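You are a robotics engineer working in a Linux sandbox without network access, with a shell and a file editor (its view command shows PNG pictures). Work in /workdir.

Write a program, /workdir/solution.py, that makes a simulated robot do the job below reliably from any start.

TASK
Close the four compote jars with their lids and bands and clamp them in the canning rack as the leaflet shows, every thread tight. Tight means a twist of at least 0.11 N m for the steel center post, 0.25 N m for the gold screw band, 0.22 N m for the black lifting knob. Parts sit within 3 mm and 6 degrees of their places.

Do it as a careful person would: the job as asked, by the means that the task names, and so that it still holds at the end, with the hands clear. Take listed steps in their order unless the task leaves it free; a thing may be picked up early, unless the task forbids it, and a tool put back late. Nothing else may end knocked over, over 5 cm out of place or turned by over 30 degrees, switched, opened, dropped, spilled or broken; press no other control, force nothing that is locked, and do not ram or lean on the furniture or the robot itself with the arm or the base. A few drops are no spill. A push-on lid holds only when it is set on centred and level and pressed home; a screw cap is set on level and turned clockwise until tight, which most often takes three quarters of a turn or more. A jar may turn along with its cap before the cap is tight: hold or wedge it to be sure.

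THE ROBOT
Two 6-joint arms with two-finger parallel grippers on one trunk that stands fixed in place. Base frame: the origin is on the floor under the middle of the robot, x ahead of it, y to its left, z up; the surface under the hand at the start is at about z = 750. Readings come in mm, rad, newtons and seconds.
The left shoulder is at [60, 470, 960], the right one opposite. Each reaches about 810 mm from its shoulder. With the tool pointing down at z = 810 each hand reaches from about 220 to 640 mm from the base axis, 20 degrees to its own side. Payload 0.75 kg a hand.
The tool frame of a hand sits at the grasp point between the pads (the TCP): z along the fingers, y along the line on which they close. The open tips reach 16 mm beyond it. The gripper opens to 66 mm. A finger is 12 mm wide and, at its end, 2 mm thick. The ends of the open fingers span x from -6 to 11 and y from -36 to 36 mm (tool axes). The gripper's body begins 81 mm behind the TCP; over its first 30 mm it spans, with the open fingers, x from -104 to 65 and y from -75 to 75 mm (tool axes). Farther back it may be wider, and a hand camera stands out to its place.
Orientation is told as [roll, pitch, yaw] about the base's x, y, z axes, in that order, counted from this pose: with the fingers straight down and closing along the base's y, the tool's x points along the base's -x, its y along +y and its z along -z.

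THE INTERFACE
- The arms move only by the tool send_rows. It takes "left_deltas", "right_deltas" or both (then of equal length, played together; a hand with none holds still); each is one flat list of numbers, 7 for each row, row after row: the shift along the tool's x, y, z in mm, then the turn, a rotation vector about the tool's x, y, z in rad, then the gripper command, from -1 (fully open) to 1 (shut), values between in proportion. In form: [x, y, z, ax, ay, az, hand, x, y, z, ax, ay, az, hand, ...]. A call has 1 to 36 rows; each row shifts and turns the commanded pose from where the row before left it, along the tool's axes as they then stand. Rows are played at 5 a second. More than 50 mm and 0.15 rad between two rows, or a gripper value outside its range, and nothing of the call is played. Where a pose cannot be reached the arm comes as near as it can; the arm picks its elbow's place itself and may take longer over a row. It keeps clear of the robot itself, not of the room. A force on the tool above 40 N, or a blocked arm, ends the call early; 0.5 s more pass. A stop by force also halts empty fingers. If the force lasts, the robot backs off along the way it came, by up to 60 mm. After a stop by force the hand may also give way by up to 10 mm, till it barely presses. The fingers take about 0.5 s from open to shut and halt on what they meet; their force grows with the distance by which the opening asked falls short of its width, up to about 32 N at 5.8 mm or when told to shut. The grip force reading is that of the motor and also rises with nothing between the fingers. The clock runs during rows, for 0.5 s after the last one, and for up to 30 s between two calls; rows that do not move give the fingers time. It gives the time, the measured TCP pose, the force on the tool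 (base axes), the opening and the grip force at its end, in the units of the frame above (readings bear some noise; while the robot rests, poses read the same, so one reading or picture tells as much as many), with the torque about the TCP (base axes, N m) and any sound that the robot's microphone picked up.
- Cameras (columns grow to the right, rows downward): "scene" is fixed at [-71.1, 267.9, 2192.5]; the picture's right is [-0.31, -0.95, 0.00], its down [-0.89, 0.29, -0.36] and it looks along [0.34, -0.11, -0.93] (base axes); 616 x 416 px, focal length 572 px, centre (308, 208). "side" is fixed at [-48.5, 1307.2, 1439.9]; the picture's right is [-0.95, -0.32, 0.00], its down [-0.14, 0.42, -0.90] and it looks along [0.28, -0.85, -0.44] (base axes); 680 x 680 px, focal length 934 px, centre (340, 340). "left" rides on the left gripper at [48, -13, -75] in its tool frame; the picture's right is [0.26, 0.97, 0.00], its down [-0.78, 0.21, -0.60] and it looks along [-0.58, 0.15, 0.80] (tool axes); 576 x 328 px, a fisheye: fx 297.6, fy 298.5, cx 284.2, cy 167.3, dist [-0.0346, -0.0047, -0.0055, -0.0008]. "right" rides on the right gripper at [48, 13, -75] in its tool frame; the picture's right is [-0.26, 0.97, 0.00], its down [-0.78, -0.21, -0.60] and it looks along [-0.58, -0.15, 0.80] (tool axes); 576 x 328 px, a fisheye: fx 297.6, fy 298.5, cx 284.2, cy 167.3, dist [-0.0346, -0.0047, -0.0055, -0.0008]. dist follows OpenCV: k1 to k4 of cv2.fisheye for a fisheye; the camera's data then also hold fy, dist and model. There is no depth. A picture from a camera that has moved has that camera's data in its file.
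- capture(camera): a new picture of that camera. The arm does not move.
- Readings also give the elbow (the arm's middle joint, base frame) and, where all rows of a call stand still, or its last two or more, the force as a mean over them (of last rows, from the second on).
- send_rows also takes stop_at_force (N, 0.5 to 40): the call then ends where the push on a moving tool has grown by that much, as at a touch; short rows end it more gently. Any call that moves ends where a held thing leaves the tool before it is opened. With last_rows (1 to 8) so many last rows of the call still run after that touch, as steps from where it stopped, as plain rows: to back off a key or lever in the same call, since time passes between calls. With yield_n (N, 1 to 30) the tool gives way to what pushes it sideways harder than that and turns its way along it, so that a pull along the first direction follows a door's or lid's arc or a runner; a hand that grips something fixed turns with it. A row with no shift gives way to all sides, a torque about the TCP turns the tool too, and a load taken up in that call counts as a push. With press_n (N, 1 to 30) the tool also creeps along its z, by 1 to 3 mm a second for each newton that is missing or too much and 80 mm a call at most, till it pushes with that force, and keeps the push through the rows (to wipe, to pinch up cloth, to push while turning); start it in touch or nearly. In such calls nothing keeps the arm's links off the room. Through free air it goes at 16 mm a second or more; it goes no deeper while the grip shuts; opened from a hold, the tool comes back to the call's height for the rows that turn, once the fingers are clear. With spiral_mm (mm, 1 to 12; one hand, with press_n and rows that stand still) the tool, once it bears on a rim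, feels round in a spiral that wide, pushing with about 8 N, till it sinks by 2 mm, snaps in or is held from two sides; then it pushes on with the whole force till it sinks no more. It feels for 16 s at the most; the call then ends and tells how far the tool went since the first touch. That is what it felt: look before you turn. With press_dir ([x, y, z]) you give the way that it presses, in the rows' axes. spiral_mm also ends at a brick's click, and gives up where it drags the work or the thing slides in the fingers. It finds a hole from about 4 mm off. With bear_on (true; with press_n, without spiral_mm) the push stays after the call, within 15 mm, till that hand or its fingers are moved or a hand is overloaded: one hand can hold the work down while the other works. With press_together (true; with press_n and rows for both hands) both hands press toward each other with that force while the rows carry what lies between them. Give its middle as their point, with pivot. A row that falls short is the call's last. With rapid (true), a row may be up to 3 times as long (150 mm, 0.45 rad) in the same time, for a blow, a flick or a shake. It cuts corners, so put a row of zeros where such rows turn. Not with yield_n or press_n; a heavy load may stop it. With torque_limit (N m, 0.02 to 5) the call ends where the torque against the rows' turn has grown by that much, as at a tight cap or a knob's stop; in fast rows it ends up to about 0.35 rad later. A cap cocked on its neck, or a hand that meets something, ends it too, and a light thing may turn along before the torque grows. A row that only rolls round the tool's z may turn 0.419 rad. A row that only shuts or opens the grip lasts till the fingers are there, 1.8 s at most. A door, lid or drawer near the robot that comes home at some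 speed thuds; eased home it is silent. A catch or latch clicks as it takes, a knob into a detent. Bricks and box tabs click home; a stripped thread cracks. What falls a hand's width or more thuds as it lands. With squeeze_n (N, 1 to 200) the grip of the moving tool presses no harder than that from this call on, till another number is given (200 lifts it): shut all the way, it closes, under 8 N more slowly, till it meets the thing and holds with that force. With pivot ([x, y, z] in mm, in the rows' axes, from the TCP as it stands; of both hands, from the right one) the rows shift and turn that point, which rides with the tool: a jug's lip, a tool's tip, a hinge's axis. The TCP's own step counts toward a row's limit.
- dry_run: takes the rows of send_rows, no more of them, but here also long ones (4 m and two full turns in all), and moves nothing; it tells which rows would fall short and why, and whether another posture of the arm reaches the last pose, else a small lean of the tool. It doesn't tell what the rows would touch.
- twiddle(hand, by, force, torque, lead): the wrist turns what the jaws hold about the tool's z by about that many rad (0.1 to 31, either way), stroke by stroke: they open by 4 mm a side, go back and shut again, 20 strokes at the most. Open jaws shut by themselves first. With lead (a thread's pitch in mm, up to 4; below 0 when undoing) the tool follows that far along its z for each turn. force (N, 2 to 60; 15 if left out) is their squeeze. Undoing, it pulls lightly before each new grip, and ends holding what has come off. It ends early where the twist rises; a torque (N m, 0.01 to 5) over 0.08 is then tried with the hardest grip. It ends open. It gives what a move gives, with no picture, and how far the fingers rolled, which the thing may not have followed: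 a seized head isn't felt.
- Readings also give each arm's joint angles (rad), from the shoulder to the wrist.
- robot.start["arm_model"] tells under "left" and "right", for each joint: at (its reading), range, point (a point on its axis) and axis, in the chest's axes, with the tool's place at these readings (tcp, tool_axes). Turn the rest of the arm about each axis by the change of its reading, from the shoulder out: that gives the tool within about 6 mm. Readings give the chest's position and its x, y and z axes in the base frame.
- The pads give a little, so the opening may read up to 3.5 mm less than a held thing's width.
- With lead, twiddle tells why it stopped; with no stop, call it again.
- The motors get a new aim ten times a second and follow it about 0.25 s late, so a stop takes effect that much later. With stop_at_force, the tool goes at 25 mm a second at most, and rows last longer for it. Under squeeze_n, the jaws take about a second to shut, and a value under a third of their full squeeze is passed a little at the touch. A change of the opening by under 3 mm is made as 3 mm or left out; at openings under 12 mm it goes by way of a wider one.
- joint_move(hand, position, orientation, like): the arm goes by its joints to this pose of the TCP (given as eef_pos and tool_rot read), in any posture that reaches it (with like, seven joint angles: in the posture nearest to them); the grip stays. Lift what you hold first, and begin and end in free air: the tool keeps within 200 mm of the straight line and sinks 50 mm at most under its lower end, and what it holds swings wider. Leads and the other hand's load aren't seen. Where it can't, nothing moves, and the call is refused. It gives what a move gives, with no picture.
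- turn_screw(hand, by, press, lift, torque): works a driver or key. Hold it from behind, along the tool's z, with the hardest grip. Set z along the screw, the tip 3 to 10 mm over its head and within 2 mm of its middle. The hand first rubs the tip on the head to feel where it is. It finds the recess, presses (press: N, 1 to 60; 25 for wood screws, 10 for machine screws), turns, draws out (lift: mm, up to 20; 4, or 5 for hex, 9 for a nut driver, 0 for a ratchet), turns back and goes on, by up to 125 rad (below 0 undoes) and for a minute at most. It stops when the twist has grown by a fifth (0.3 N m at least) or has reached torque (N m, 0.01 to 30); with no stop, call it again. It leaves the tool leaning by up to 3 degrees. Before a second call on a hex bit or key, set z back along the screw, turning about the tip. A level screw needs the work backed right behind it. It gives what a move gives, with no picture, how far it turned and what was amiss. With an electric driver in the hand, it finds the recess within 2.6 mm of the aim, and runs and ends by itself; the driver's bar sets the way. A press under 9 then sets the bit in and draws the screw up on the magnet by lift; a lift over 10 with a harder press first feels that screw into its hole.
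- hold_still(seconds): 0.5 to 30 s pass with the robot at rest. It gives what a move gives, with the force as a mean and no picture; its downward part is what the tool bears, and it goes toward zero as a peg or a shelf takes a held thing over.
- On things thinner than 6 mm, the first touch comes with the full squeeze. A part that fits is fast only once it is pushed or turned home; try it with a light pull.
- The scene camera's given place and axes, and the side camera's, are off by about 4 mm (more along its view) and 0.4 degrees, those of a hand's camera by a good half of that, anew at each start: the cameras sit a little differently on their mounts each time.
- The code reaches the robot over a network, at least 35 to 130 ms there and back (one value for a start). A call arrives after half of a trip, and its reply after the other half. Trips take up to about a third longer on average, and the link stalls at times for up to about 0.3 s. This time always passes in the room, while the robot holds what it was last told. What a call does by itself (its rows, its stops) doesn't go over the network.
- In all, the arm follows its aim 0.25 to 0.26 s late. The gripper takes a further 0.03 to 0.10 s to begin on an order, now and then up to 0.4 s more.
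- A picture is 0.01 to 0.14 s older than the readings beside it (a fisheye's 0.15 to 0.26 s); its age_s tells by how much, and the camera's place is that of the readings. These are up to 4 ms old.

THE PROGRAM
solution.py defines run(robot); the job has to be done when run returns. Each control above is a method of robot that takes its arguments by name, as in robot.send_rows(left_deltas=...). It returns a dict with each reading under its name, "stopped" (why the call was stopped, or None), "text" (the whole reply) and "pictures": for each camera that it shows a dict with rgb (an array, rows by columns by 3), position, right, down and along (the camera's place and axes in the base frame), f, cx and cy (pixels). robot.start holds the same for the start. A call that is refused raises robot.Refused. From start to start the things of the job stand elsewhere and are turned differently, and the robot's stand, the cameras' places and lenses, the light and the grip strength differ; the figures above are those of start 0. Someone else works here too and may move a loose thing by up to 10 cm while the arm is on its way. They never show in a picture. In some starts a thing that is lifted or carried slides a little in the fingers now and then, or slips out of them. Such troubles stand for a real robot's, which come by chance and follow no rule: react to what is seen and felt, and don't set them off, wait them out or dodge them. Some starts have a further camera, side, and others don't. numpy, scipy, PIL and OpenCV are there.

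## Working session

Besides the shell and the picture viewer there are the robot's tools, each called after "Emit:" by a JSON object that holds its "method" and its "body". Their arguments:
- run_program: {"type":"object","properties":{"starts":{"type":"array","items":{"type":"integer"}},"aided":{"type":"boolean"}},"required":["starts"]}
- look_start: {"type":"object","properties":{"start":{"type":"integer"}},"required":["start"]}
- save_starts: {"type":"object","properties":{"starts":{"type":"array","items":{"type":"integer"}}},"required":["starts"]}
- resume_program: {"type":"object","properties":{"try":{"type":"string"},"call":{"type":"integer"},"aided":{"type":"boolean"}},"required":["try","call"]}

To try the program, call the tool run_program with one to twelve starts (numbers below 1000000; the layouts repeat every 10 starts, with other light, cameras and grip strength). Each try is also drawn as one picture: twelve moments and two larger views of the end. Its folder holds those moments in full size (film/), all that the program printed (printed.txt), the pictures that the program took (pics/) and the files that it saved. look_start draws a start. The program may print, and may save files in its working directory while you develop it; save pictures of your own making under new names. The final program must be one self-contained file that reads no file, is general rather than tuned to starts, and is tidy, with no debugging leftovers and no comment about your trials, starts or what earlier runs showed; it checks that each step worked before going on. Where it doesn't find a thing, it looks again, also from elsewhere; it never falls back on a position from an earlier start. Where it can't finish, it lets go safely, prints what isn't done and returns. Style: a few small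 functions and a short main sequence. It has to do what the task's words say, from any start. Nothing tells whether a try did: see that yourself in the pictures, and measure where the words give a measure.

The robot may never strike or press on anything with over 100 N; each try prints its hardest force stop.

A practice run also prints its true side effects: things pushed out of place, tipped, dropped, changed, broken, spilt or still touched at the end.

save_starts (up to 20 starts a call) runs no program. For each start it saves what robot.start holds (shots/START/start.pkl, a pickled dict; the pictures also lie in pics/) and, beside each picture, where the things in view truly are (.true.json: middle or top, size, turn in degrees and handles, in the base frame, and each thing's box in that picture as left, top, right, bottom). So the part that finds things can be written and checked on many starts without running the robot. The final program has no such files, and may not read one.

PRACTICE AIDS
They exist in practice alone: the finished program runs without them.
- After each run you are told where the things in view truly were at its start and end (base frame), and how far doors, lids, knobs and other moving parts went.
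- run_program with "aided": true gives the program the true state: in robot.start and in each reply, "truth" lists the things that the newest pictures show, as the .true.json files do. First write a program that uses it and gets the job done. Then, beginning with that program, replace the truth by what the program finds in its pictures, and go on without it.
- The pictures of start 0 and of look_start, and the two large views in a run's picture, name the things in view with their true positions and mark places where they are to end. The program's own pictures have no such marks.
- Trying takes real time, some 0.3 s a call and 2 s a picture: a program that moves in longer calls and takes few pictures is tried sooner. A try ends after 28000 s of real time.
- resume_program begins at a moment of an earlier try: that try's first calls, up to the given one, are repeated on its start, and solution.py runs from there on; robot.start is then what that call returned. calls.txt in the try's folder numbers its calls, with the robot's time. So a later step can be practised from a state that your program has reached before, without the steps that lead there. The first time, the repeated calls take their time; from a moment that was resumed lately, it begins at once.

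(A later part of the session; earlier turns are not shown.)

```bash
cd /workdir; cat dev/job.py dev/parts.py dev/survey.py
```

```text
from hand import *

RACK = KINDS['rack']
LEANS = np.radians(np.arange(-52.5, 53, 7.5))

class Job:
    def __init__(self, robot):
        self.robot = robot
        self.hands = [Hand(robot, side) for side in ('left', 'right')]
        self.rack, self.fitted, self.loose, self.shift = None, [], [], np.zeros(2)

    def assembly(self):
        return [self.rack] + [Thing(t.kind, self.rack.T @ t.T) for t in self.fitted] if self.rack else []

    def around(self, but=None):
        return self.assembly() + [t for t in self.loose if t is not but]

    def survey(self):
        """Move the arms aside and list the loose things that the scene camera shows."""
        for hand in self.hands:
            hand.park(self.around())
        plan = Plan(View(self.robot.capture(camera='scene')['pictures']['scene']), self.shift)
        self.board, self.loose = plan.board + self.shift, []
        self.rack = self.rack or plan.find('rack', 1, [])[0]
        for name, kind in KINDS.items():
            if kind is not RACK:
                self.loose += plan.find(name, kind.count - sum(t.kind is kind for t in self.fitted), self.around())
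        log('survey', *[f'{t.kind.name}({t.centre[0]:.0f},{t.centre[1]:.0f}){t.score:.2f}' for t in self.loose])

    def calibrate(self, hand):
        """Learn the errors of the joint readings from several looks at the rack; gives the rack's pose."""
        seen, rack = [], self.rack
        out = (rack.centre - hand.shoulder)*[1, 1, 0]
        for back, z, spin in ((20, 900, 1.2), (70, 900, 0), (20, 930, -1.2), (-10, 900, -2.4)):
            hand.travel(hand.upright(hand.shoulder*[1, 1, 0] + unit(out)*(min(norm(out), 660) - back) + [0, 0, z], spin), self.around())
            view = hand.look()
            guesses = [rack.T @ pose(R=rot_z(a)) for a in (np.arange(-0.72, 0.8, 0.09) if not seen else [0])]
            fit = search(view, alone(RACK), guesses, [8, 8, 8, 0.06, 0.06, 0.1], 45)
            show(view, alone(RACK), fit, 'cal')
            if fit.share > 0.5:
                seen.append((hand.read, inv(hand.tool) @ fit.T, fit.spread))
                rack = Thing(RACK, fit.T)
        if len(seen) < 2:
            raise Trouble('the rack was not found')

        def misses(x):
            W = pose([*x[6:8], BOARD], rot_z(x[8]))
            return np.concatenate([offset(inv(W) @ hand.forward(q + x[:6]) @ S)/np.hypot(spread, [0.5]*3 + [0.003]*3)
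                                   for q, S, spread in seen] + [x[:6]/[0.015, 0.025, 0.025, 0.05, 0.05, 0.05], (x[6:8] - self.rack.centre[:2])/8])
        x = least_squares(misses, np.r_[np.zeros(6), rack.T[:2, 3], np.arctan2(rack.T[1, 0], rack.T[0, 0])],
                          loss='soft_l1', x_scale=[0.01]*6 + [3, 3, 0.01]).x
        hand.error = x[:6]
        log('calibrated', hand.side, np.degrees(x[:6]), x[6:], 'rms', np.sqrt(np.mean(misses(x)**2)), 'mount', hand.mount[:3, 3])
        hand.park(self.around())
        return Thing(RACK, pose([*x[6:8], BOARD], rot_z(wrap(x[8], np.pi/2))))

    def spots(self, kind, things, keep_off=()):
        """Free places on the board for a thing of that kind, with the room about each."""
        low, high = self.board.min(0), self.board.max(0)
        edge = min(kind.radius, 40) + 14
        xy = np.mgrid[low[0] + edge:high[0] - edge:12, low[1] + edge:high[1] - edge:12].reshape(2, -1).T
        circles = [(t.centre[:2], t.kind.radius) for t in things] + [(self.pin, 5)] + list(keep_off)
        return xy, np.min([norm(xy - c, axis=1) - r for c, r in circles], 0) - kind.radius

    def move_aside(self, hand, thing, keep_off=(), anywhere=False):
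        """Stand the thing upright where the builder can take it from straight above; a lying jar may first need turning."""
        kind, things = thing.kind, self.around(thing)
        xy, room = self.spots(kind, things, keep_off)
        far, own = norm(xy - self.builder.shoulder[:2], axis=1), norm(xy - hand.shoulder[:2], axis=1)
        cost = -np.minimum(room, 30) + 0.3*np.maximum(own - 560, 0) + 0.02*norm(xy - thing.centre[:2], axis=1)
        fits = (room > 8) & (own > 250) & (own < 700)
        handy = fits & (far < 568) & (far > 250)
        stood = level(thing.T, 0)[:3, :3]
        ways = [(stood, handy), (stood, fits & (own < 520))]
        if thing.tilt > 1.2:
            ways.append((thing.T[:3, :3], fits & (own < 480) & (own > 360) & (room > 25)))
        grasps = hand.grasps(thing, things, LEANS)
        for R, allowed in ways:
            places = xy[allowed][np.argsort(cost[allowed])]
            places = np.r_[places[:1], places[1::max(len(places)//14, 1)]]
            for place in places:
                for T in grasps[:40]:
                    W = self.put_pose(hand, thing, T, R, place, things)
                    if W is not None:
                        log('move aside', kind.name, hand.side, thing.centre, 'to', place, 'tilt', np.degrees(thing.tilt))
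                        hand.grasp(thing, T, things)
                        self.loose = [t for t in self.loose if t is not thing]
                        hand.set_down(W, things)
                        self.loose.append(Thing(kind, W))
                        return self.loose[-1]
        raise Trouble(f'no way to move the {kind.name}')

    def put_pose(self, hand, thing, T, R, place, things):
        """A pose for the thing at a place, turned so that the hand, holding it as at T, can put it there; or None."""
        grip, best = inv(thing.T) @ T, (np.inf, None)
        lying = R[2, 2] < 0.5
        out = np.arctan2(*(place - hand.shoulder[:2])[::-1])
        yaws = out + np.array([-np.pi/2, np.pi/2]) - np.arctan2(R[1, 2], R[0, 2]) if lying else np.arange(16)*np.pi/8
        for yaw in yaws:
            W = pose([*place, BOARD + (25 if lying else thing.kind.height/2)], rot_z(yaw) @ R) @ pose([0, 0, -thing.kind.height/2])
            q = hand.inverse(W @ grip)
            cost = abs(q[5] - hand.inverse(T)[5])*0.3 + abs(q[3]) + 8*max(0.75 - q[2], 0) + 4*max(0.6 - q[4], 0)
            if cost < best[0] and q[2] > 0.56 and hand.allows(W @ grip) and clearance(W @ grip, thing.kind.opening, things, BOARD - 1) > 2:
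                best = cost, W
        return best[1]

    def nearest(self, thing):
        reach = lambda hand: norm((thing.centre - hand.shoulder)[:2]) - 90*(hand is self.builder)*(norm((thing.centre - hand.shoulder)[:2]) < 600)*9
        hand = min(self.hands, key=reach)
        for other in self.hands:
            if other is not hand:
                other.park(self.around())
        return hand

    def examine(self, thing):
        """The hand that is to deal with a loose thing, and the thing as that hand sees it."""
        hand = self.nearest(thing)
        hand.grip = -1.0
        found = hand.inspect(thing, self.around(thing))
        self.loose = [found if t is thing else t for t in self.loose]
        return hand, found

    def fetch(self, name):
        """Have the builder take a thing of that kind from straight above."""
        self.survey()
        thing = min((t for t in self.loose if t.kind.name == name), key=lambda t: norm(t.centre - self.builder.shoulder) - 500*min(t.score, 0.3))
        for _ in range(4):
            hand, thing = self.examine(thing)
            grasps = hand.grasps(thing, self.around(thing), [0]) if hand is self.builder and thing.tilt < 0.12 else []
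            if grasps:
                hand.grasp(thing, grasps[0], self.around(thing))
                self.loose.remove(thing)
                return thing
            thing = self.move_aside(hand, thing)
        raise Trouble(f'the {name} could not be brought within reach')

    def track(self, view):
        """Update the rack's pose from a picture of the builder's."""
        hand = self.builder
        group = alone(RACK) + [(t.kind.shape, t.T) for t in self.fitted]
        screens = [(hand.held.kind.shape, hand.tool @ hand.held.T)] if hand.held else []
        fit = search(view, group, [level(self.rack.T, BOARD)], [2, 2, 1.5, 0.005, 0.005, 0.03], 0, screens)
        log('  rack', offset(inv(self.rack.T) @ fit.T)*[1, 1, 1, 57, 57, 57], fit.share, fit.count, 'z', fit.T[2, 3], 'spread', fit.spread[:3])
        show(view, group, fit, 'rack', screens)
        if fit.share > 0.4 and fit.count > 30:
            self.rack.T = fit.T
        return fit

    def prepare(self):
        self.survey()
        self.hands.sort(key=lambda hand: -norm(self.rack.centre - hand.shoulder))
        self.builder, rough = self.hands[1], self.rack
        self.rack = [self.calibrate(hand) for hand in self.hands][1]
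        self.shift = self.rack.centre[:2] - rough.centre[:2]
        self.survey()
        self.pin = next(t for t in self.loose if t.kind.name == 'post').centre[:2]

    def seat_pose(self, seat):
        """The turn of the held thing, among those that fit its seat, which leaves the hand most room."""
        hand, kind = self.builder, self.builder.held.kind
        step = kind.period if kind.name in ('jar', 'plate') else np.pi/12
        best = []
        for a in np.arange(0, 2*np.pi - 0.01, step):
            S = seat @ pose(R=rot_z(a))
            T = hand.within_reach(self.rack.T @ S @ inv(hand.held.T))
            q = hand.inverse(T)
            if hand.allows(T):
                room = clearance(T, kind.opening - 4, [t for t in self.around() if norm(t.centre[:2] - T[:2, 3]) > 15], BOARD)
                best.append((-min(room, 8) + (q[5] + 2.5)**2*(kind.name in ('post', 'knob')) + 0.3*abs(q[5]), room, S))
        _, room, S = min(best, key=lambda b: b[0])
        log('  seat room', room)
        return S

    def line_up(self, seat, entry):
        """Bring the held thing over its seat (rack frame), its foot at height entry above it."""
        hand = self.builder
        goal = lambda height: self.rack.T @ lift(seat, height) @ inv(hand.held.T)
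        hand.travel(goal(entry + 35), self.around())
        for height in (entry, entry):
            view = hand.look()
            hand.weigh_up(view)
            self.track(view)
            ok = hand.settle(goal(height), hand.held.T[2, 3])
            log('  lined up', ok, self.standing(seat))
            hand.check_hold()
        return goal

    def standing(self, seat):
        """Where the held thing's foot is, counted from its seat."""
        return offset(inv(self.rack.T @ seat) @ self.builder.tool @ self.builder.held.T)*[1, 1, 1, 57.3, 57.3, 57.3]
from vision import *

def finger_edges(gap):
    ends = [((-1.43, 0, 16.2), (-19.04, 4.63, -35), 22), ((0.5, 0.04, 16.2), (6.2, 0.04, 16.2), 6),
            ((8.34, 1.69, 16.2), (14.07, 11.27, -10), 16)]
    P = np.concatenate([np.linspace(a, b, n + 1)[1:] for a, b, n in ends]) + [0, gap/2, 0]
    D = np.concatenate([np.tile(unit(np.subtract(b, a)), (n, 1)) for a, b, n in ends])
    return np.r_[P, P*[1, -1, 1]], np.r_[D, D*[1, -1, 1]]

FINGER = np.array([(-1.5, 0, 16.2), (8.4, 0, 16.2), (8.4, 1.8, 16.2), (17, 16, -21), (24, 26, -36), (24, 26, -60),
                   (-27.6, 30, -60), (-27.6, 6.9, -60)])

def mask_fingers(view, mount, gap):
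    for side in (1, -1):
        P = (FINGER + [0, gap/2, 0])*[1, side, 1]
        outline = view.pixels(apply(inv(mount), np.linspace(P, np.roll(P, -1, 0), 9, axis=1).reshape(-1, 3)))
        cv2.fillPoly(view.free, [np.round(outline).astype(np.int32)], 0)
    view.free = cv2.erode(view.free, np.ones((7, 7), np.uint8))

def calibrate(view, given, gap):
    model = lambda T: finger_edges(gap)
    T = max((slide(view, model, pose([0, 0, dz]) @ inv(given), 16) for dz in range(-4, 5, 2)), key=lambda s: s[0])[1]
    return refine(view, model, T, inv(given), [2.2]*3 + [0.004]*3, (6, 4, 3, 2, 1.5))

TABLE, BOARD = 750.0, 762.0
DECK, FLOOR, POCKET = 17.0, 3.0, 53.2

def around(radius, turn=0.0):
    return [(radius*np.cos(a), radius*np.sin(a)) for a in turn + np.arange(4)*np.pi/2]

Kind = namedtuple('Kind', 'name count radius height width opening tips period clear shape')
KINDS = {kind.name: kind for kind in (
    Kind('rack', 1, 85, DECK, 5.5, 24, DECK + 2, np.pi/2, 0.7,
         [Solid([(85, 0), (85, DECK), (0, DECK)]), Solid([(2.9, DECK), (2.9, DECK + 9), (0, DECK + 9)])]
         + [Solid([(29, DECK), (27.3, DECK), (27.3, DECK - 2)], 6, at, k*np.pi/2) for k, at in enumerate(around(POCKET))]),
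    Kind('plate', 1, 78, 15, 26, 44, 5.5, np.pi/2, 0.75,
         [Solid([(78, 0), (78, 3), (0, 3)]), Solid([(0, 3), (13, 3), (13, 15), (3.1, 15), (3.1, 10)])]
         + [Solid([(12, 3), (10.75, 3), (10.75, 0)], 0, at) for at in around(53.3, np.pi/4)]),
    Kind('band', 4, 27, 20.3, 54, 66, 6, 0, 0.82, [Solid([(0, 0), (27, 0), (27, 20.3), (16.7, 20.3), (16.7, 18)])]),
    Kind('lid', 4, 22, 14, 44, 60, 4, 0, 0.72, [Solid([(0, 7.1), (22, 7.1), (22, 12), (0, 14)])]),
    Kind('collar', 1, 11, 13, 22, 40, 3, 0, 0.72, [Solid([(0, 0), (10.8, 0), (10.8, 13), (3.6, 13), (3.6, 5)])]),
    Kind('knob', 1, 17, 25, 34, 52, 10, 0, 0.45, [Solid([(0, 13), (16.4, 13), (16.4, 22.5), (14, 25), (0, 25)])]),
    Kind('jar', 4, 29, 62, 50, 66, 27, np.pi/3, 0.6,
         [Solid([(0, 4.5), (25, 4.5), (25, 45.5), (0, 52)], 6), Solid([(17.7, 46), (17.7, 55), (0, 55)])]),
    Kind('post', 1, 10.5, 96, 18, 38, 34, np.pi/3, 0.55,
         [Solid([(0, 0), (9, 0), (9, 59.6), (0, 59.6)], 6), Solid([(3, 59.6), (3, 95.5), (0, 95.5)])]))}

class Thing:
    """A part and the pose of its foot."""

    def __init__(self, kind, T, score=1.0):
        self.kind, self.T, self.score = kind, T, score

    @property
    def centre(self):
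        return apply(self.T, [0, 0, self.kind.height/2])

    @property
    def tilt(self):
        return np.arccos(np.clip(self.T[2, 2], -1, 1))

    @property
    def top(self):
        return self.centre[2] + self.kind.height/2*abs(self.T[2, 2]) + self.kind.radius*np.sin(self.tilt)
from parts import *

class Plan:
    """The scene camera's picture, laid flat just above the board, and where each kind of thing may lie in it."""
    CELL, HEIGHT = 2.0, 775.0

    def __init__(self, view, shift):
        self.eye, self.shift = view.T[:3, 3], shift
        self.xy = np.stack(np.meshgrid(np.arange(150, 820, self.CELL), np.arange(-760, 800, self.CELL), indexing='ij'), -1)
        uv = view.pixels(apply(inv(view.T), np.dstack([self.xy, np.full(self.xy.shape[:2], self.HEIGHT)])))
        rgb = view.sample(view.rgb, uv)
        self.edge_maps, colour = edge_maps(slopes(rgb)), colours(rgb)
        middle = colour[(np.abs(self.xy - [470, 50]) < [130, 300]).all(2)]
        self.red, self.yellow, self.bright = np.moveaxis(colour - np.median(middle[middle[:, 0] > np.percentile(middle[:, 0], 40)], 0), 2, 0)
        self.brown = (np.abs(self.red) < 0.075) & (np.abs(self.yellow) < 0.07)
        _, labels, stats, _ = cv2.connectedComponentsWithStats(cv2.morphologyEx(np.uint8(self.brown), cv2.MORPH_OPEN, np.ones((7, 7))))
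        board = self.xy[labels == 1 + stats[1:, cv2.CC_STAT_AREA].argmax()]
        self.board = cv2.boxPoints(cv2.minAreaRect(np.float32(self.at_height(board, BOARD))))

    def at_height(self, xy, z):
        return self.eye[:2] + (xy - self.eye[:2])*(z - self.eye[2])/(self.HEIGHT - self.eye[2])

    def kernel(self, radius):
        n = int(radius/self.CELL) + 3
        v, u = np.mgrid[-n:n + 1, -n:n + 1]*self.CELL
        return np.hypot(u, v), np.round(np.arctan2(v, u)*8/np.pi) % 8

    def ring(self, image, inner, outer):
        """Mean of the image between two radii about each place."""
        r, _ = self.kernel(outer)
        k = np.float32((r >= inner) & (r <= outer))
        return cv2.filter2D(np.float32(image), -1, k/k.sum())

    def rim(self, radius):
        """How well a circle about each place follows edges."""
        r, bins = self.kernel(radius)
        k = np.float32(np.maximum(1 - np.abs(r - radius)/self.CELL, 0))
        return sum(cv2.filter2D(m, -1, k*(bins == b)) for b, m in enumerate(self.edge_maps))/k.sum()

    def likelihood(self, name):
        ramp = lambda image, a, b: np.clip((image - a)/(b - a), 0, 1)
        grey = ramp(self.red, -0.08, -0.14)
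        if name in ('rack', 'plate'):
            radius = 85 if name == 'rack' else 78
            return self.rim(radius)*self.ring(grey, 0, radius - 4)
        if name == 'lid':
            return self.rim(21)*self.ring(ramp(self.red, -0.22, -0.28), 0, 17)
        if name == 'band':
            hollow = ramp(self.ring(self.bright, 18, 24) - self.ring(self.bright, 0, 10), -0.1, 0.2)
            return (self.rim(26) + self.rim(16.5))/2*hollow*ramp(self.ring(self.yellow, 18, 26), -0.1, 0.05)
        if name == 'jar':
            filled = np.max([ramp(self.yellow, 0.05, 0.15), ramp(self.red - self.yellow, 0, 0.1)*(self.yellow < -0.1),
                             ramp(self.bright, 0.15, 0.35)], 0)
            return self.rim(27)*self.ring(~self.brown, 0, 26)**2*ramp(self.ring(filled, 0, 24), -0.1, 0.5)
        if name == 'knob':
            return self.rim(16)*self.ring(grey*ramp(self.bright, 0.05, -0.2), 0, 13)
        if name == 'collar':
            return self.ring(ramp(self.red, 0.1, 0.35)*ramp(self.yellow, -0.22, -0.12), 0, 11)*(1 - self.ring(self.red > 0.15, 17, 23))*0.6
        return self.ring(grey, 0, 9)*self.ring(self.brown, 22, 30)**2*0.6

    def find(self, name, count, taken):
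        """The likeliest things of a kind, best first, away from those that are taken."""
        kind = KINDS[name]
        xy = self.at_height(self.xy, BOARD + kind.height*0.7)
        score = self.likelihood(name)*((xy > self.board.min(0) - [45, 110]) & (xy < self.board.max(0) + [65, 110])).all(2)
        found, new = [], taken
        for _ in range(count):
            for thing in new:
                for z in (BOARD, thing.top):
                    seen = self.eye[:2] + (thing.centre[:2] - self.shift - self.eye[:2])*(self.HEIGHT - self.eye[2])/(z - self.eye[2])
                    cell = np.round((seen - self.xy[0, 0])/self.CELL).astype(int)
                    cv2.circle(score, cell[::-1].tolist(), int((thing.kind.radius + 0.5*kind.radius)/self.CELL), 0, -1)
            best = np.unravel_index(score.argmax(), score.shape)
            new = [Thing(kind, pose([*(xy[best] + self.shift), BOARD]), score[best])]
            found += new
        return found
```

```bash
cd /workdir; cat dev/vision.py dev/dbg.py dev/rec.py dev/off.py dev/mont.py
```

```text
from motion import *
from collections import namedtuple

def slopes(rgb):
    tone = cv2.GaussianBlur(np.sqrt(rgb + np.float32(8))*20, (0, 0), 0.8)
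    return [cv2.Sobel(tone, cv2.CV_32F, *d, scale=1/8) for d in ((1, 0), (0, 1))]

def edge_maps(slope):
    """Edge strength, from 0 to 1, across each of eight directions."""
    xx, xy, yy = ((slope[i]*slope[j]).sum(2) for i, j in ((0, 0), (0, 1), (1, 1)))
    across = [np.sqrt(np.abs(np.cos(a)**2*xx + np.sin(2*a)*xy + np.sin(a)**2*yy)) for a in np.arange(8)*np.pi/8]
    return [cv2.GaussianBlur((np.maximum(e - across[k - 4], 0)/(e + 8)).astype(np.float32), (0, 0), 0.8) for k, e in enumerate(across)]

def colours(rgb):
    """Red over green, green over blue and brightness, all as logarithms."""
    L = np.log(rgb + np.float32(12))
    return np.stack([L[..., 0] - L[..., 1], L[..., 1] - L[..., 2], L.mean(-1)], -1)

class View:
    def __init__(self, picture):
        self.rgb = picture['rgb']
        axes = np.array([picture['right'], picture['down'], picture['along']]).T
        self.T = pose(picture['position'], Rotation.from_matrix(axes).as_matrix())
        self.focal = np.array([picture['f'], picture.get('fy', picture['f'])])
        self.dist = picture.get('dist')
        self.centre = np.array([picture['cx'], picture['cy']]) - (0.5 if self.dist is None else 0)
        self.size = np.array(self.rgb.shape[1::-1])
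        self.free = np.zeros(self.rgb.shape[:2], np.uint8)
        self.free[3:-3, 3:-3] = 1
        if self.dist is not None:
            v, u = np.indices(self.free.shape)
            self.free[np.hypot(u - self.centre[0], v - self.centre[1]) > 0.985*self.focal[0]] = 0
        self.slope = slopes(self.rgb)
        self.edge_maps = edge_maps(self.slope)

    def pixels(self, X):
        if self.dist is None:
            return X[..., :2]/X[..., 2:]*self.focal + self.centre
        r = np.hypot(X[..., 0], X[..., 1]) + 1e-9
        angle = np.minimum(np.arctan2(r, X[..., 2]), 1.5)
        bent = angle*np.polyval([*self.dist[::-1], 1], angle**2)
        return X[..., :2]*(bent/r)[..., None]*self.focal + self.centre

    def rays(self, uv):
        d = (np.asarray(uv, float) - self.centre)/self.focal
        if self.dist is None:
            return unit(np.concatenate([d, np.ones_like(d[..., :1])], -1))
        bent = angle = norm(d, axis=-1, keepdims=True) + 1e-9
        for _ in range(8):
            angle = bent/np.polyval([*self.dist[::-1], 1], angle**2)
        return np.concatenate([d*np.sin(angle)/bent, np.cos(angle)], -1)

    def sample(self, image, uv, blend=cv2.INTER_LINEAR):
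        flat = np.asarray(uv, np.float32).reshape(-1, 2)
        n = len(flat)
        flat = np.concatenate([flat, np.zeros((-n % 512 + 512, 2), np.float32)]).reshape(-1, 512, 2)
        out = cv2.remap(image, flat, None, blend)
        return out.reshape((-1,) + image.shape[2:])[:n].reshape(np.shape(uv)[:-1] + image.shape[2:])

    def sees(self, uv):
        return self.sample(self.free, uv, cv2.INTER_NEAREST) > 0

    def trace(self, X, D):
        """Pixels and picture normals of edge points X with directions D (camera frame)."""
        uv = self.pixels(X)
        return uv, unit(self.pixels(X + 0.05*D) - uv)[:, ::-1]*[1, -1]

    def match(self, uv, normal, span):
        """Offset along each normal to the likeliest edge, and that edge's strength."""
        steps = np.arange(-span - 0.5, span + 0.51, 0.5)
        tangent = normal[:, ::-1]*[1, -1]
        at = uv[:, None, None] + normal[:, None, None]*steps[:, None, None] + tangent[:, None, None]*np.array([-1., 0, 1])[:, None]
        gx, gy = (self.sample(g, at).mean(2) for g in self.slope)
        power = norm(gx*normal[:, None, :1] + gy*normal[:, None, 1:], axis=2)
        cross = norm(gx*tangent[:, None, :1] + gy*tangent[:, None, 1:], axis=2)
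        a, b, c = power[:, :-2], power[:, 1:-1], power[:, 2:]
        worth = ((b >= a) & (b > c) & (b > 2*cross[:, 1:-1]))*b/(b + 8)
        i = (worth*np.exp(-0.7*(steps[1:-1]/span)**2)).argmax(1)
        k = np.arange(len(uv))
        a, b, c = a[k, i], b[k, i], c[k, i]
        return steps[1:-1][i] + 0.25*np.clip((a - c)/np.minimum(a - 2*b + c, -1e-6), -1, 1), worth[k, i]

Solid = namedtuple('Solid', 'profile sides at turn', defaults=(0, (0, 0), 0))

def solid_edges(solid, eye):
    """Points and directions of the rims and outlines of a turned or six-sided solid that face the eye."""
    r, z = np.array(solid.profile, float).T
    base = np.array([*solid.at, 0.0])
    eye = eye - base
    dr, dz = np.diff(r), np.diff(z)
    P, D = [], []
    for k in range(1, len(r) - 1):
        n = 6*int(np.clip(r[k]/2.2, 2, 16))
        a = solid.turn + 2*np.pi*(np.arange(n) + 0.5)/n - np.pi/6
        facing = solid.turn + (np.arange(n)*6//n)*np.pi/3 if solid.sides else a
        out = np.c_[np.cos(facing), np.sin(facing), 0*a]
        p = np.c_[np.cos(a), np.sin(a), 0*a]*(r[k]/np.cos(a - facing))[:, None] + [0, 0, z[k]]
        front = [((eye - p)*(out*dz[j] - [0, 0, dr[j]])).sum(1) > 0 for j in (k - 1, k)]
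        convex = dr[k - 1]*dz[k] - dz[k - 1]*dr[k] > 0
        keep = front[0] | front[1] if convex else front[0] & front[1]
        P.append(p[keep])
        D.append(np.cross([0, 0, 1.0], out[keep]))
    for k in np.flatnonzero(dz > 5):
        if solid.sides:
            a = solid.turn + np.pi/6 + np.arange(6)*np.pi/3
            shown = lambda b: eye[0]*np.cos(b) + eye[1]*np.sin(b) > r[k]
            a, radius = a[shown(a - np.pi/6) | shown(a + np.pi/6)], r[k]/np.cos(np.pi/6)
        else:
            d = np.hypot(eye[0], eye[1])
            a, radius = np.arctan2(eye[1], eye[0]) + np.array([-1, 1] if d > 1.2*r[k] else [])*np.arccos(min(r[k]/d, 1)), r[k]
        for b in a:
            h = np.arange(z[k] + 1.5, z[k + 1] - 1, 3)
            P.append(np.c_[radius*np.cos(b) + 0*h, radius*np.sin(b) + 0*h, h])
            D.append(np.tile([0, 0, 1.0], (len(h), 1)))
    return np.concatenate(P) + base, np.concatenate(D)

def hidden(shape, P, eye, margin=-0.5):
    """Which points P a shape hides from the eye (all in the shape's frame)."""
    out = np.zeros(len(P), bool)
    d = eye - P
    rise = np.where(np.abs(d[:, 2]) < 1e-6, 1e-6, d[:, 2])
    for solid in shape:
        for (r0, z0), (r1, z1) in zip(solid.profile, solid.profile[1:]):
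            if z1 > z0:
                ends = np.sort([(z0 - min(margin, 0)/5 - P[:, 2])/rise, (z1 + min(margin, 0)/5 - P[:, 2])/rise], axis=0).clip(0, 1)
                flat = P[:, :2] - solid.at
                t = np.clip(-(flat*d[:, :2]).sum(1)/((d[:, :2]**2).sum(1) + 1e-9), *ends)
                near = flat + t[:, None]*d[:, :2]
                if solid.sides:
                    a = solid.turn + np.arange(3)*np.pi/3
                    size = np.abs(near @ [np.cos(a), np.sin(a)]).max(1)
                else:
                    size = norm(near, axis=1)
                out |= (ends[1] > ends[0]) & (size < min(r0, r1) + margin)
    return out

def edges(group, T, screens=()):
    """Visible edges of a group of (shape, pose) that stands at T in the camera's frame; screens hide them."""
    eye = inv(T)[:3, 3]
    P, D = [], []
    for shape, S in group:
        for solid in shape:
            p, d = solid_edges(solid, apply(inv(S), eye))
            P.append(apply(S, p))
            D.append(d @ S[:3, :3].T)
    P, D = np.concatenate(P), np.concatenate(D)
    keep = np.ones(len(P), bool)
    for shape, S, margin in [(*g, -0.5) for g in group] + [(shape, inv(T) @ S, 2.0) for shape, S in screens]:
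        keep &= ~hidden(shape, apply(inv(S), P), apply(inv(S), eye), margin)
    return P[keep], D[keep]

Fit = namedtuple('Fit', 'T share count spread')

def refine(view, model, T, prior, sigma, spans=(4, 3, 2, 1.5, 1.5)):
    """Move pose T (camera frame) till the edges of model(T) lie on the picture's."""
    stiff = 1/np.asarray(sigma, float)**2
    for span in spans:
        P, D = model(T)
        uv, normal = view.trace(apply(T, P), D @ T[:3, :3].T)
        keep = view.sees(uv)
        if keep.sum() < 8:
            return Fit(T, 0.0, 0, np.asarray(sigma, float))
        P, uv, normal = P[keep], uv[keep], normal[keep]
        miss, worth = view.match(uv, normal, span)
        X = apply(T, P)
        G = np.stack([((view.pixels(X + 0.01*axis) - uv)*normal).sum(1)*100 for axis in T[:3, :3].T], 1)
        J = np.c_[G, np.cross(P, G)]
        step = np.zeros(6)
        for _ in range(4):
            left = miss - J @ step
            weight = worth/(1 + (left/(0.3*span))**2)**2*2
            H = J.T @ (J*weight[:, None]) + np.diag(stiff)
            step = np.linalg.solve(H, J.T @ (weight*miss) - stiff*offset(inv(prior) @ T))
        T = T @ nudge(step)
    good = (np.abs(left) < 0.7) & (worth > 0.2)
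    return Fit(T, good.mean(), int(good.sum()), np.sqrt(np.diag(inv(H))))

def slide(view, model, T, reach):
    """Best place for the model's outline within reach (pixels): its score and the pose that puts it there."""
    P, D = model(T)
    uv, normal = view.trace(apply(T, P), D @ T[:3, :3].T)
    keep = view.sees(uv)
    if keep.sum() < 8:
        return 0.0, T
    bins = np.round(np.arctan2(normal[:, 1], normal[:, 0])*8/np.pi).astype(int) % 8
    maps = [np.pad(np.where(view.free, m, 0.1), reach, constant_values=0.1) for m in view.edge_maps]
    total = sum(maps[b][v:v + 2*reach + 1, u:u + 2*reach + 1] for (u, v), b in zip(np.round(uv[keep]).astype(int), bins[keep]))
    best = np.array(np.unravel_index(total.argmax(), total.shape))[::-1] - reach
    middle = apply(T, P[keep].mean(0))
    shift = view.rays(view.pixels(middle) + best)*norm(middle) - middle
    return total.max()/(keep.sum() + 8), pose(shift) @ T

def search(view, group, guesses, sigma, reach=0, screens=()):
    """Fit a group to the picture from guesses at its pose (base frame), trying places within reach (pixels) of each."""
    back, eye = inv(view.T), view.T[:3, 3]
    screens = [(shape, back @ S) for shape, S in screens]
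    model = lambda T: edges(group, T, screens)
    starts = []
    for W in guesses:
        score, T = slide(view, model, back @ W, reach) if reach else (0, back @ W)
        if reach:
            middle = edges(group, back @ W)[0].mean(0)
            was, now = apply(W, middle) - eye, apply(view.T @ T, middle) - eye
            T = back @ pose(now*was[2]/min(now[2], -1) - was) @ W
        starts.append((score, T))
    starts.sort(key=lambda start: -start[0])
    fits = [refine(view, model, T, T, sigma, (6, 5, 4, 3, 3, 2, 2, 1.5)) for _, T in starts[:4]]
    best = max(fits, key=lambda fit: fit.share*fit.count/(fit.count + 20))
    return best._replace(T=view.T @ best.T)
"""development-only logging"""
import numpy as np, cv2, os
robot=None; count=[0]
def fmt(x):
    if isinstance(x,(float,np.floating)): return f'{x:.2f}'
    if isinstance(x,np.ndarray): return '['+' '.join(f'{v:.1f}' if abs(v)>=9.95 else f'{v:.2f}' for v in x.ravel())+']'
    return str(x)
def log(*a):
    if robot is not None: robot.log(*map(fmt,a))
def show(view,group,fit,tag,screens=()):
    if robot is None: return
    from vision import edges,inv,apply
    T=inv(view.T)@fit.T;P,D=edges(group,T,[(s,inv(view.T)@S) for s,S in screens]);uv=view.pixels(apply(T,P))
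    im=cv2.resize((255*(view.rgb/255.)**.8).astype(np.uint8),None,fx=2,fy=2,interpolation=cv2.INTER_CUBIC)
    for q in uv[view.sees(uv)]: cv2.circle(im,tuple(np.round(q*2+.5).astype(int).tolist()),1,(0,255,0),-1)
    im=im[::-1,::-1,::-1].copy();cv2.putText(im,f'{robot.n} {tag} {fit.share:.2f}',(300,24),0,.9,(255,255,0),2)
    os.makedirs('fits',exist_ok=True);cv2.imwrite(f'fits/{robot.n:04d}_{tag}.jpg',im,[cv2.IMWRITE_JPEG_QUALITY,85])
"""records every call of the robot for offline study"""
import pickle,time,sys,builtins
import numpy as np
np.set_printoptions(precision=2,suppress=True,linewidth=200)
class Rec:
    def __init__(s,robot):
        s._r=robot; s.start=robot.start; s.Refused=robot.Refused; s.calls=[]; s.n=0; s.f=open('log.txt','w'); s.extra={}
        s.pk=open('calls.pkl','wb'); pickle.dump(('start',{},robot.start,None),s.pk)
    def __getattr__(s,name):
        def f(**k):
            t=time.time()
            o=getattr(s._r,name)(**k); s.n+=1
            pickle.dump((name,k,o,dict(s.extra)),s.pk); s.pk.flush()
            return o
        return f
    def log(s,*a):
        print(f'[{s.n}]',*a,file=s.f,flush=True)
def load(run):
    run=run+("*" if "start" not in run else "")
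    import glob
    f=open(glob.glob(f'/workdir/runs/{run}/calls.pkl')[0],'rb');out=[]
    while True:
        try: out.append(pickle.load(f))
        except EOFError: return out
def notes(o):
    return [l for l in o['text'].split('\n') if not l.startswith(('left','right','chest','time_s','stops so'))] or ''
"""offline helpers"""
from parts import *; from rec import *; from mont import mont
def toolpose(o,s): return pose(o[s+'_eef_pos'],Rotation.from_euler('xyz',o[s+'_tool_rot']).as_matrix()@DOWN)
def shots(run):
    c=load(run);st=c[0][2];M={};last=st;truth=st.get('truth')
    for s in('left','right'):
        v=View(st['pictures'][s]);f=calibrate(v,inv(toolpose(st,s))@v.T,st[s+'_finger_gap']);M[s]=inv(f.T)
    out=[]
    for i,(n,k,o,e) in enumerate(c):
        if 'left_eef_pos' in o: last=o
        if n=='capture' and k['camera'] in M:
            s=k['camera'];v=View(o['pictures'][s]);v.gap=last[s+'_finger_gap'];mask_fingers(v,M[s],v.gap)
            v.mount=M[s];v.tool=toolpose(last,s);v.T=v.tool@M[s];v.side=s;v.tag=e.get('tag');v.truth=o.get('truth');v.i=i;v.run=run;v.extra=e
            out.append(v)
    return out
def draw(v,pts=(),scale=2,gamma=.7,crop=None,text=''):
    im=cv2.resize((255*(v.rgb/255.)**gamma).astype(np.uint8),None,fx=scale,fy=scale,interpolation=cv2.INTER_CUBIC)
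    for uv,col in pts:
        for q in uv: cv2.circle(im,tuple(np.round((q+.5)*scale-.5).astype(int)),1,col,-1)
    if crop is not None:
        c=np.clip(np.round(crop[0]),crop[1],v.size-crop[1]).astype(int);h=crop[1]
        im=im[(c[1]-h)*scale:(c[1]+h)*scale,(c[0]-h)*scale:(c[0]+h)*scale]
    if v.dist is not None: im=im[::-1,::-1].copy()
    cv2.putText(im,text,(3,14),0,.5,(0,255,255),1)
    return im
import sys,glob,numpy as np,cv2
from PIL import Image
def mont(ims,cols,scale=1,out='/workdir/tmp/a.png'):
    ims=[cv2.resize(np.asarray(i),None,fx=scale,fy=scale,interpolation=cv2.INTER_CUBIC if scale>=1 else cv2.INTER_AREA) for i in ims]
    h=max(i.shape[0] for i in ims);w=max(i.shape[1] for i in ims)
    rows=(len(ims)+cols-1)//cols
    W=np.zeros((rows*h,cols*w,3),np.uint8)
    for k,i in enumerate(ims): W[k//cols*h:k//cols*h+i.shape[0],k%cols*w:k%cols*w+i.shape[1]]=i[...,:3]
    Image.fromarray(W).save(out)
if __name__=='__main__':
    run=glob.glob('/workdir/runs/'+sys.argv[1]+'*')[0]
    fs=[f for n in sys.argv[4:] for f in sorted(glob.glob(f'{run}/pics/{n}*.png'))]
    ims=[]
    for f in fs:
        im=np.array(Image.open(f).convert('RGB'))
        if 'left' in f or 'right' in f: im=im[::-1,::-1].copy()
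        cv2.putText(im,f.split('/')[-1][:-4],(2,12),0,0.4,(0,255,0),1)
        ims.append(im)
    mont(ims,int(sys.argv[2]),float(sys.argv[3]))
```

```bash
cd /workdir; cat runs/009_start8/log.txt | cut -c1-200 | tail -90 | awk 'NR<=34 || NR%3==0 || NR>80'; ls runs/009_start8 runs/009_start8/fits
```

```text
[59] roll 0.25 [-0.51 0.19 4.89 -0.02 0.00 -14.0] lag [-0.00 -1.58 -0.05 0.15 0.06 0.24] M [-0.16 -0.08 -0.01] F [2.00 -1.40 -3.00] 
[60] roll 0.50 [0.04 0.27 4.90 -0.12 -0.16 -28.4] lag [-0.02 -1.54 -0.12 0.23 -0.02 0.12] M [-0.17 -0.08 0.01] F [1.00 -1.40 -3.50] 
[61] roll 0.75 [0.51 0.20 4.66 -0.27 -0.30 -42.5] lag [-0.02 -1.51 -0.22 0.24 -0.03 0.35] M [-0.02 0.17 -0.03] F [2.40 -1.90 1.50] 
[62] roll 1.00 [0.54 -0.03 4.71 -0.50 -0.33 -56.9] lag [-0.04 -1.44 -0.36 0.24 0.08 0.19] M [0.11 0.16 0.03] F [5.20 -3.70 1.30] 
[63] roll 1.25 [0.54 -0.31 4.69 -0.76 -0.48 -71.1] lag [-0.02 -1.42 -0.39 0.15 0.09 0.42] M [-0.05 0.18 0.02] F [2.70 -2.20 -2.20] 
[64] roll 1.50 [0.52 -0.39 4.66 -0.94 -0.59 -85.4] lag [-0.02 -1.42 -0.40 0.14 0.07 0.42] M [-0.06 0.03 0.00] F [2.40 -1.50 -2.90] 
[65] roll 1.75 [0.47 -0.56 4.70 -1.15 -0.68 -99.8] lag [-0.03 -1.39 -0.44 0.13 0.08 0.37] M [-0.08 0.07 0.03] F [2.70 -0.40 0.30] 
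[66] roll 2.00 [0.37 -0.66 4.69 -1.34 -0.79 -113.9] lag [-0.04 -1.39 -0.45 0.12 0.08 0.57] M [-0.11 0.08 0.06] F [2.70 -1.60 0.10] 
[67] roll 2.25 [0.52 -0.55 4.71 -1.47 -0.99 -128.3] lag [-0.01 -1.40 -0.43 0.04 -0.02 0.53] M [-0.21 0.01 0.01] F [1.50 -1.00 -2.30] 
[68] roll 2.50 [0.91 -0.41 4.67 -1.51 -1.05 -142.9] lag [-0.03 -1.38 -0.46 0.06 -0.11 0.27] M [-0.13 -0.23 0.01] F [-0.60 1.10 -4.30] 
[69] roll 2.75 [0.75 -0.38 4.69 -1.71 -1.11 -156.9] lag [-0.03 -1.38 -0.46 0.05 -0.10 0.52] M [-0.10 0.28 0.00] F [2.80 -1.10 -2.30] 
[70] roll 3.00 [0.69 -0.55 4.69 -1.91 -1.13 -171.4] lag [-0.08 -1.39 -0.46 0.07 -0.10 0.29] M [-0.13 0.06 0.04] F [0.60 0.40 -4.10] 
[71] roll 3.25 [0.54 -0.45 4.67 2.02 1.13 174.5] lag [-0.08 -1.38 -0.47 0.05 -0.06 0.51] M [-0.13 0.13 -0.01] F [1.50 -0.60 -3.00] 
[72] roll 3.50 [0.59 -0.46 4.59 1.91 1.03 160.3] lag [-0.09 -1.37 -0.52 0.04 -0.00 0.69] M [-0.04 0.39 0.00] F [3.40 -1.40 -0.70] 
[73] roll 3.75 [0.69 -0.45 4.51 1.75 0.98 145.7] lag [-0.09 -1.35 -0.57 -0.03 0.06 0.47] M [-0.13 0.03 0.05] F [1.00 0.80 -3.60] 
[74] roll 4.00 [0.67 -0.31 4.28 1.70 0.83 131.5] lag [-0.12 -1.33 -0.65 0.04 0.18 0.46] M [0.03 0.22 0.02] F [3.70 -1.30 2.00] 
[75] roll 4.25 [0.88 -0.32 4.36 1.45 0.81 117.3] lag [-0.08 -1.31 -0.66 -0.07 0.18 0.68] M [-0.04 0.14 0.02] F [2.80 -2.30 -3.50] 
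[76] roll 4.50 [2.00 0.12 4.35 1.14 0.46 102.7] lag [-0.08 -1.31 -0.67 -0.03 -0.04 0.42] M [0.02 0.00 0.02] F [-0.10 0.40 -4.10] 
[77] roll 4.75 [2.06 0.29 4.20 1.11 0.33 88.4] lag [-0.11 -1.28 -0.75 0.05 0.07 0.36] M [-0.13 0.06 -0.01] F [0.80 -0.70 -2.50] 
[78] roll 5.00 [2.10 0.36 4.24 0.98 0.25 74.3] lag [-0.10 -1.28 -0.75 0.05 0.10 0.63] M [-0.10 0.06 -0.03] F [1.90 -0.50 -2.60] 
[85] regrip 17.50 [-2.22 1.30 9.01 0.33 0.76 13.5]
[86] roll 5.25 [-1.51 2.16 9.06 0.18 0.48 -0.03] lag [0.17 -1.04 -0.24 0.23 0.08 0.74] M [-0.26 0.13 0.03] F [-0.60 0.30 0.00] 
[87] roll 5.50 [-0.47 3.39 8.98 0.04 0.11 -14.9] lag [0.28 -1.04 -0.24 0.26 -0.21 0.35] M [-0.11 0.01 -0.02] F [-1.50 1.90 0.40] 
[88] roll 5.75 [0.22 3.69 8.79 -0.04 -0.10 -28.6] lag [0.29 -1.04 -0.28 0.33 -0.35 0.87] M [-0.08 0.11 0.06] F [-2.40 0.00 4.60] 
[89] roll 6.00 [1.20 3.78 8.91 -0.10 -0.39 -43.1] lag [0.29 -1.04 -0.26 0.34 -0.63 0.71] M [-0.17 -0.02 0.07] F [-5.80 2.10 1.70] 
[90] roll 6.25 [1.75 3.46 8.81 -0.26 -0.61 -57.4] lag [0.30 -1.04 -0.27 0.25 -0.75 0.80] M [-0.10 0.08 0.08] F [-5.40 1.20 5.80] 
[91] roll 6.50 [2.87 3.33 8.59 -0.26 -0.85 -72.0] lag [0.28 -1.01 -0.37 0.23 -0.92 0.52] M [-0.01 -0.12 0.07] F [-7.60 4.20 3.60] 
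[92] roll 6.75 [3.52 2.41 8.54 -0.34 -1.01 -86.2] lag [0.20 -0.98 -0.43 0.16 -1.00 0.58] M [0.17 0.05 0.08] F [-4.30 2.30 7.20] 
[93] roll 7.00 [3.56 1.59 8.38 -0.50 -1.03 -100.1] lag [0.12 -0.97 -0.50 0.14 -0.94 0.91] M [0.07 -0.04 0.05] F [-8.10 4.60 8.20] 
[94] roll 7.25 [3.46 0.19 8.57 -0.72 -1.04 -114.7] lag [-0.02 -0.93 -0.52 0.11 -0.88 0.51] M [0.03 0.13 0.03] F [-7.20 5.10 4.20] 
[95] roll 7.50 [3.43 -1.20 8.58 -0.88 -1.14 -128.6] lag [-0.14 -0.97 -0.45 0.03 -0.91 0.87] M [-0.14 0.12 0.04] F [-3.30 3.40 2.30] 
[96] roll 7.75 [2.51 -2.63 8.37 -1.39 -1.20 -143.0] lag [-0.25 -0.96 -0.52 -0.05 -0.59 0.68] M [-0.02 0.27 0.04] F [-2.40 2.10 2.90] 
[97] roll 8.00 [2.71 -3.65 8.45 -1.53 -1.27 -157.1] lag [-0.37 -0.94 -0.53 -0.07 -0.60 0.79] M [-0.10 0.22 0.03] F [-1.60 0.70 1.50] 
[98] roll 8.25 [2.03 -4.69 8.45 -1.97 -1.31 -171.6] lag [-0.49 -0.95 -0.52 -0.05 -0.42 0.53] M [-0.01 0.33 0.04] F [-0.40 1.80 1.60] 
[100] roll 8.75 [0.78 -6.18 8.51 2.35 1.33 160.2] lag [-0.66 -0.94 -0.54 -0.04 -0.04 0.75] M [-0.04 0.18 0.04] F [0.80 1.60 0.10] 
[103] roll 9.50 [0.40 -4.49 8.38 1.73 1.07 116.8] lag [-0.51 -1.00 -0.45 -0.07 -0.02 0.52] M [-0.04 0.09 0.02] F [0.40 1.80 0.50] 
[106] roll 10.25 [0.00 -3.70 8.18 1.28 0.93 73.8] lag [-0.47 -0.96 -0.56 0.05 0.28 0.52] M [-0.13 -0.16 0.03] F [0.30 0.00 -0.40] 
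[115] roll 10.75 [-0.03 3.03 10.5 0.07 0.20 -14.9] lag [0.21 -0.78 -0.42 0.33 -0.22 0.63] M [-0.08 0.06 0.03] F [-3.10 2.30 0.50] 
[118] roll 11.50 [2.67 3.90 10.2 -0.20 -0.59 -57.7] lag [0.29 -0.74 -0.54 0.31 -0.80 0.89] M [-0.11 0.10 0.07] F [-6.90 3.70 7.90] 
[121] roll 12.25 [3.72 0.96 9.72 -0.68 -1.09 -100.4] lag [0.11 -0.75 -0.64 0.01 -0.90 1.08] M [-0.04 0.12 0.05] F [-6.50 5.00 7.50] 
[124] roll 13.00 [2.47 -3.08 9.85 -1.55 -1.10 -143.4] lag [-0.32 -0.75 -0.61 0.02 -0.57 0.56] M [0.13 0.30 0.03] F [-2.90 2.90 0.50] 
[127] roll 13.75 [-0.77 -5.48 10.0 3.00 1.57 173.8] lag [-0.52 -0.82 -0.45 -0.06 0.07 0.62] M [-0.04 0.31 0.03] F [1.90 -0.40 1.00] 
[130] roll 14.50 [-0.70 -7.24 9.93 2.28 1.53 131.3] lag [-0.73 -0.85 -0.42 -0.14 0.18 0.90] M [-0.03 0.13 0.09] F [3.10 1.50 -1.00] 
[133] roll 15.25 [-0.18 -8.46 9.70 1.38 1.39 88.2] lag [-0.84 -0.86 -0.44 -0.26 0.28 0.70] M [-0.07 0.10 0.05] F [4.70 0.00 -0.20] 
[142] roll 15.75 [-3.10 2.70 13.5 0.02 0.87 -0.95] lag [0.28 -0.62 -0.11 0.16 -0.03 0.96] M [-0.14 0.15 0.04] F [-0.20 -1.20 4.60] 
[145] roll 16.50 [-0.07 5.07 13.4 -0.34 -0.07 -43.6] lag [0.45 -0.56 -0.26 0.31 -0.72 1.40] M [-0.01 0.28 0.09] F [-6.40 2.90 11.1] 
[148] roll 17.25 [2.66 4.14 13.1 -0.59 -0.73 -86.6] lag [0.36 -0.44 -0.52 0.24 -1.13 1.34] M [0.03 0.25 0.07] F [-7.70 4.10 10.1] 
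[151] roll 18.00 [4.10 0.14 12.8 -0.99 -1.10 -129.7] lag [-0.03 -0.37 -0.73 0.05 -1.16 0.83] M [0.07 0.22 0.02] F [-8.90 5.50 8.70] 
[154] roll 18.75 [2.86 -3.84 12.7 -2.06 -1.22 -171.8] lag [-0.46 -0.36 -0.75 0.02 -0.71 1.30] M [0.05 0.25 0.11] F [-5.40 4.60 6.00] 
[157] roll 19.50 [0.78 -7.41 12.1 2.33 1.63 144.6] lag [-0.73 -0.47 -0.68 -0.24 -0.06 0.48] M [-0.03 -0.06 -0.03] F [-1.30 2.00 -0.40] 
[158] Traceback (most recent call last):
  File "solution.py", line 5, in run
    try: main(robot)
         ~~~~^^^^^^^
  File "solution.py", line 22, in main
    log('roll',total,job.standing(seat),'lag',np.degrees(h.aim-h.read),'M',h.moment,'F',h.force,notes(h.reply))
                                                         ~~~~~^~~~~~~
TypeError: unsupported operand type(s) for -: 'NoneType' and 'float'

runs/009_start8:
calls.pkl
calls.txt
film
film.png
fits
log.txt
pics
printed.txt
solution.py

runs/009_start8/fits:
0007_cal.jpg
0009_cal.jpg
0011_cal.jpg
0013_cal.jpg
0016_cal.jpg
0018_cal.jpg
0020_cal.jpg
0022_cal.jpg
0028_post.jpg
0030_pre.jpg
0038_held.jpg
0038_rack.jpg
0047_held.jpg
0047_rack.jpg
```

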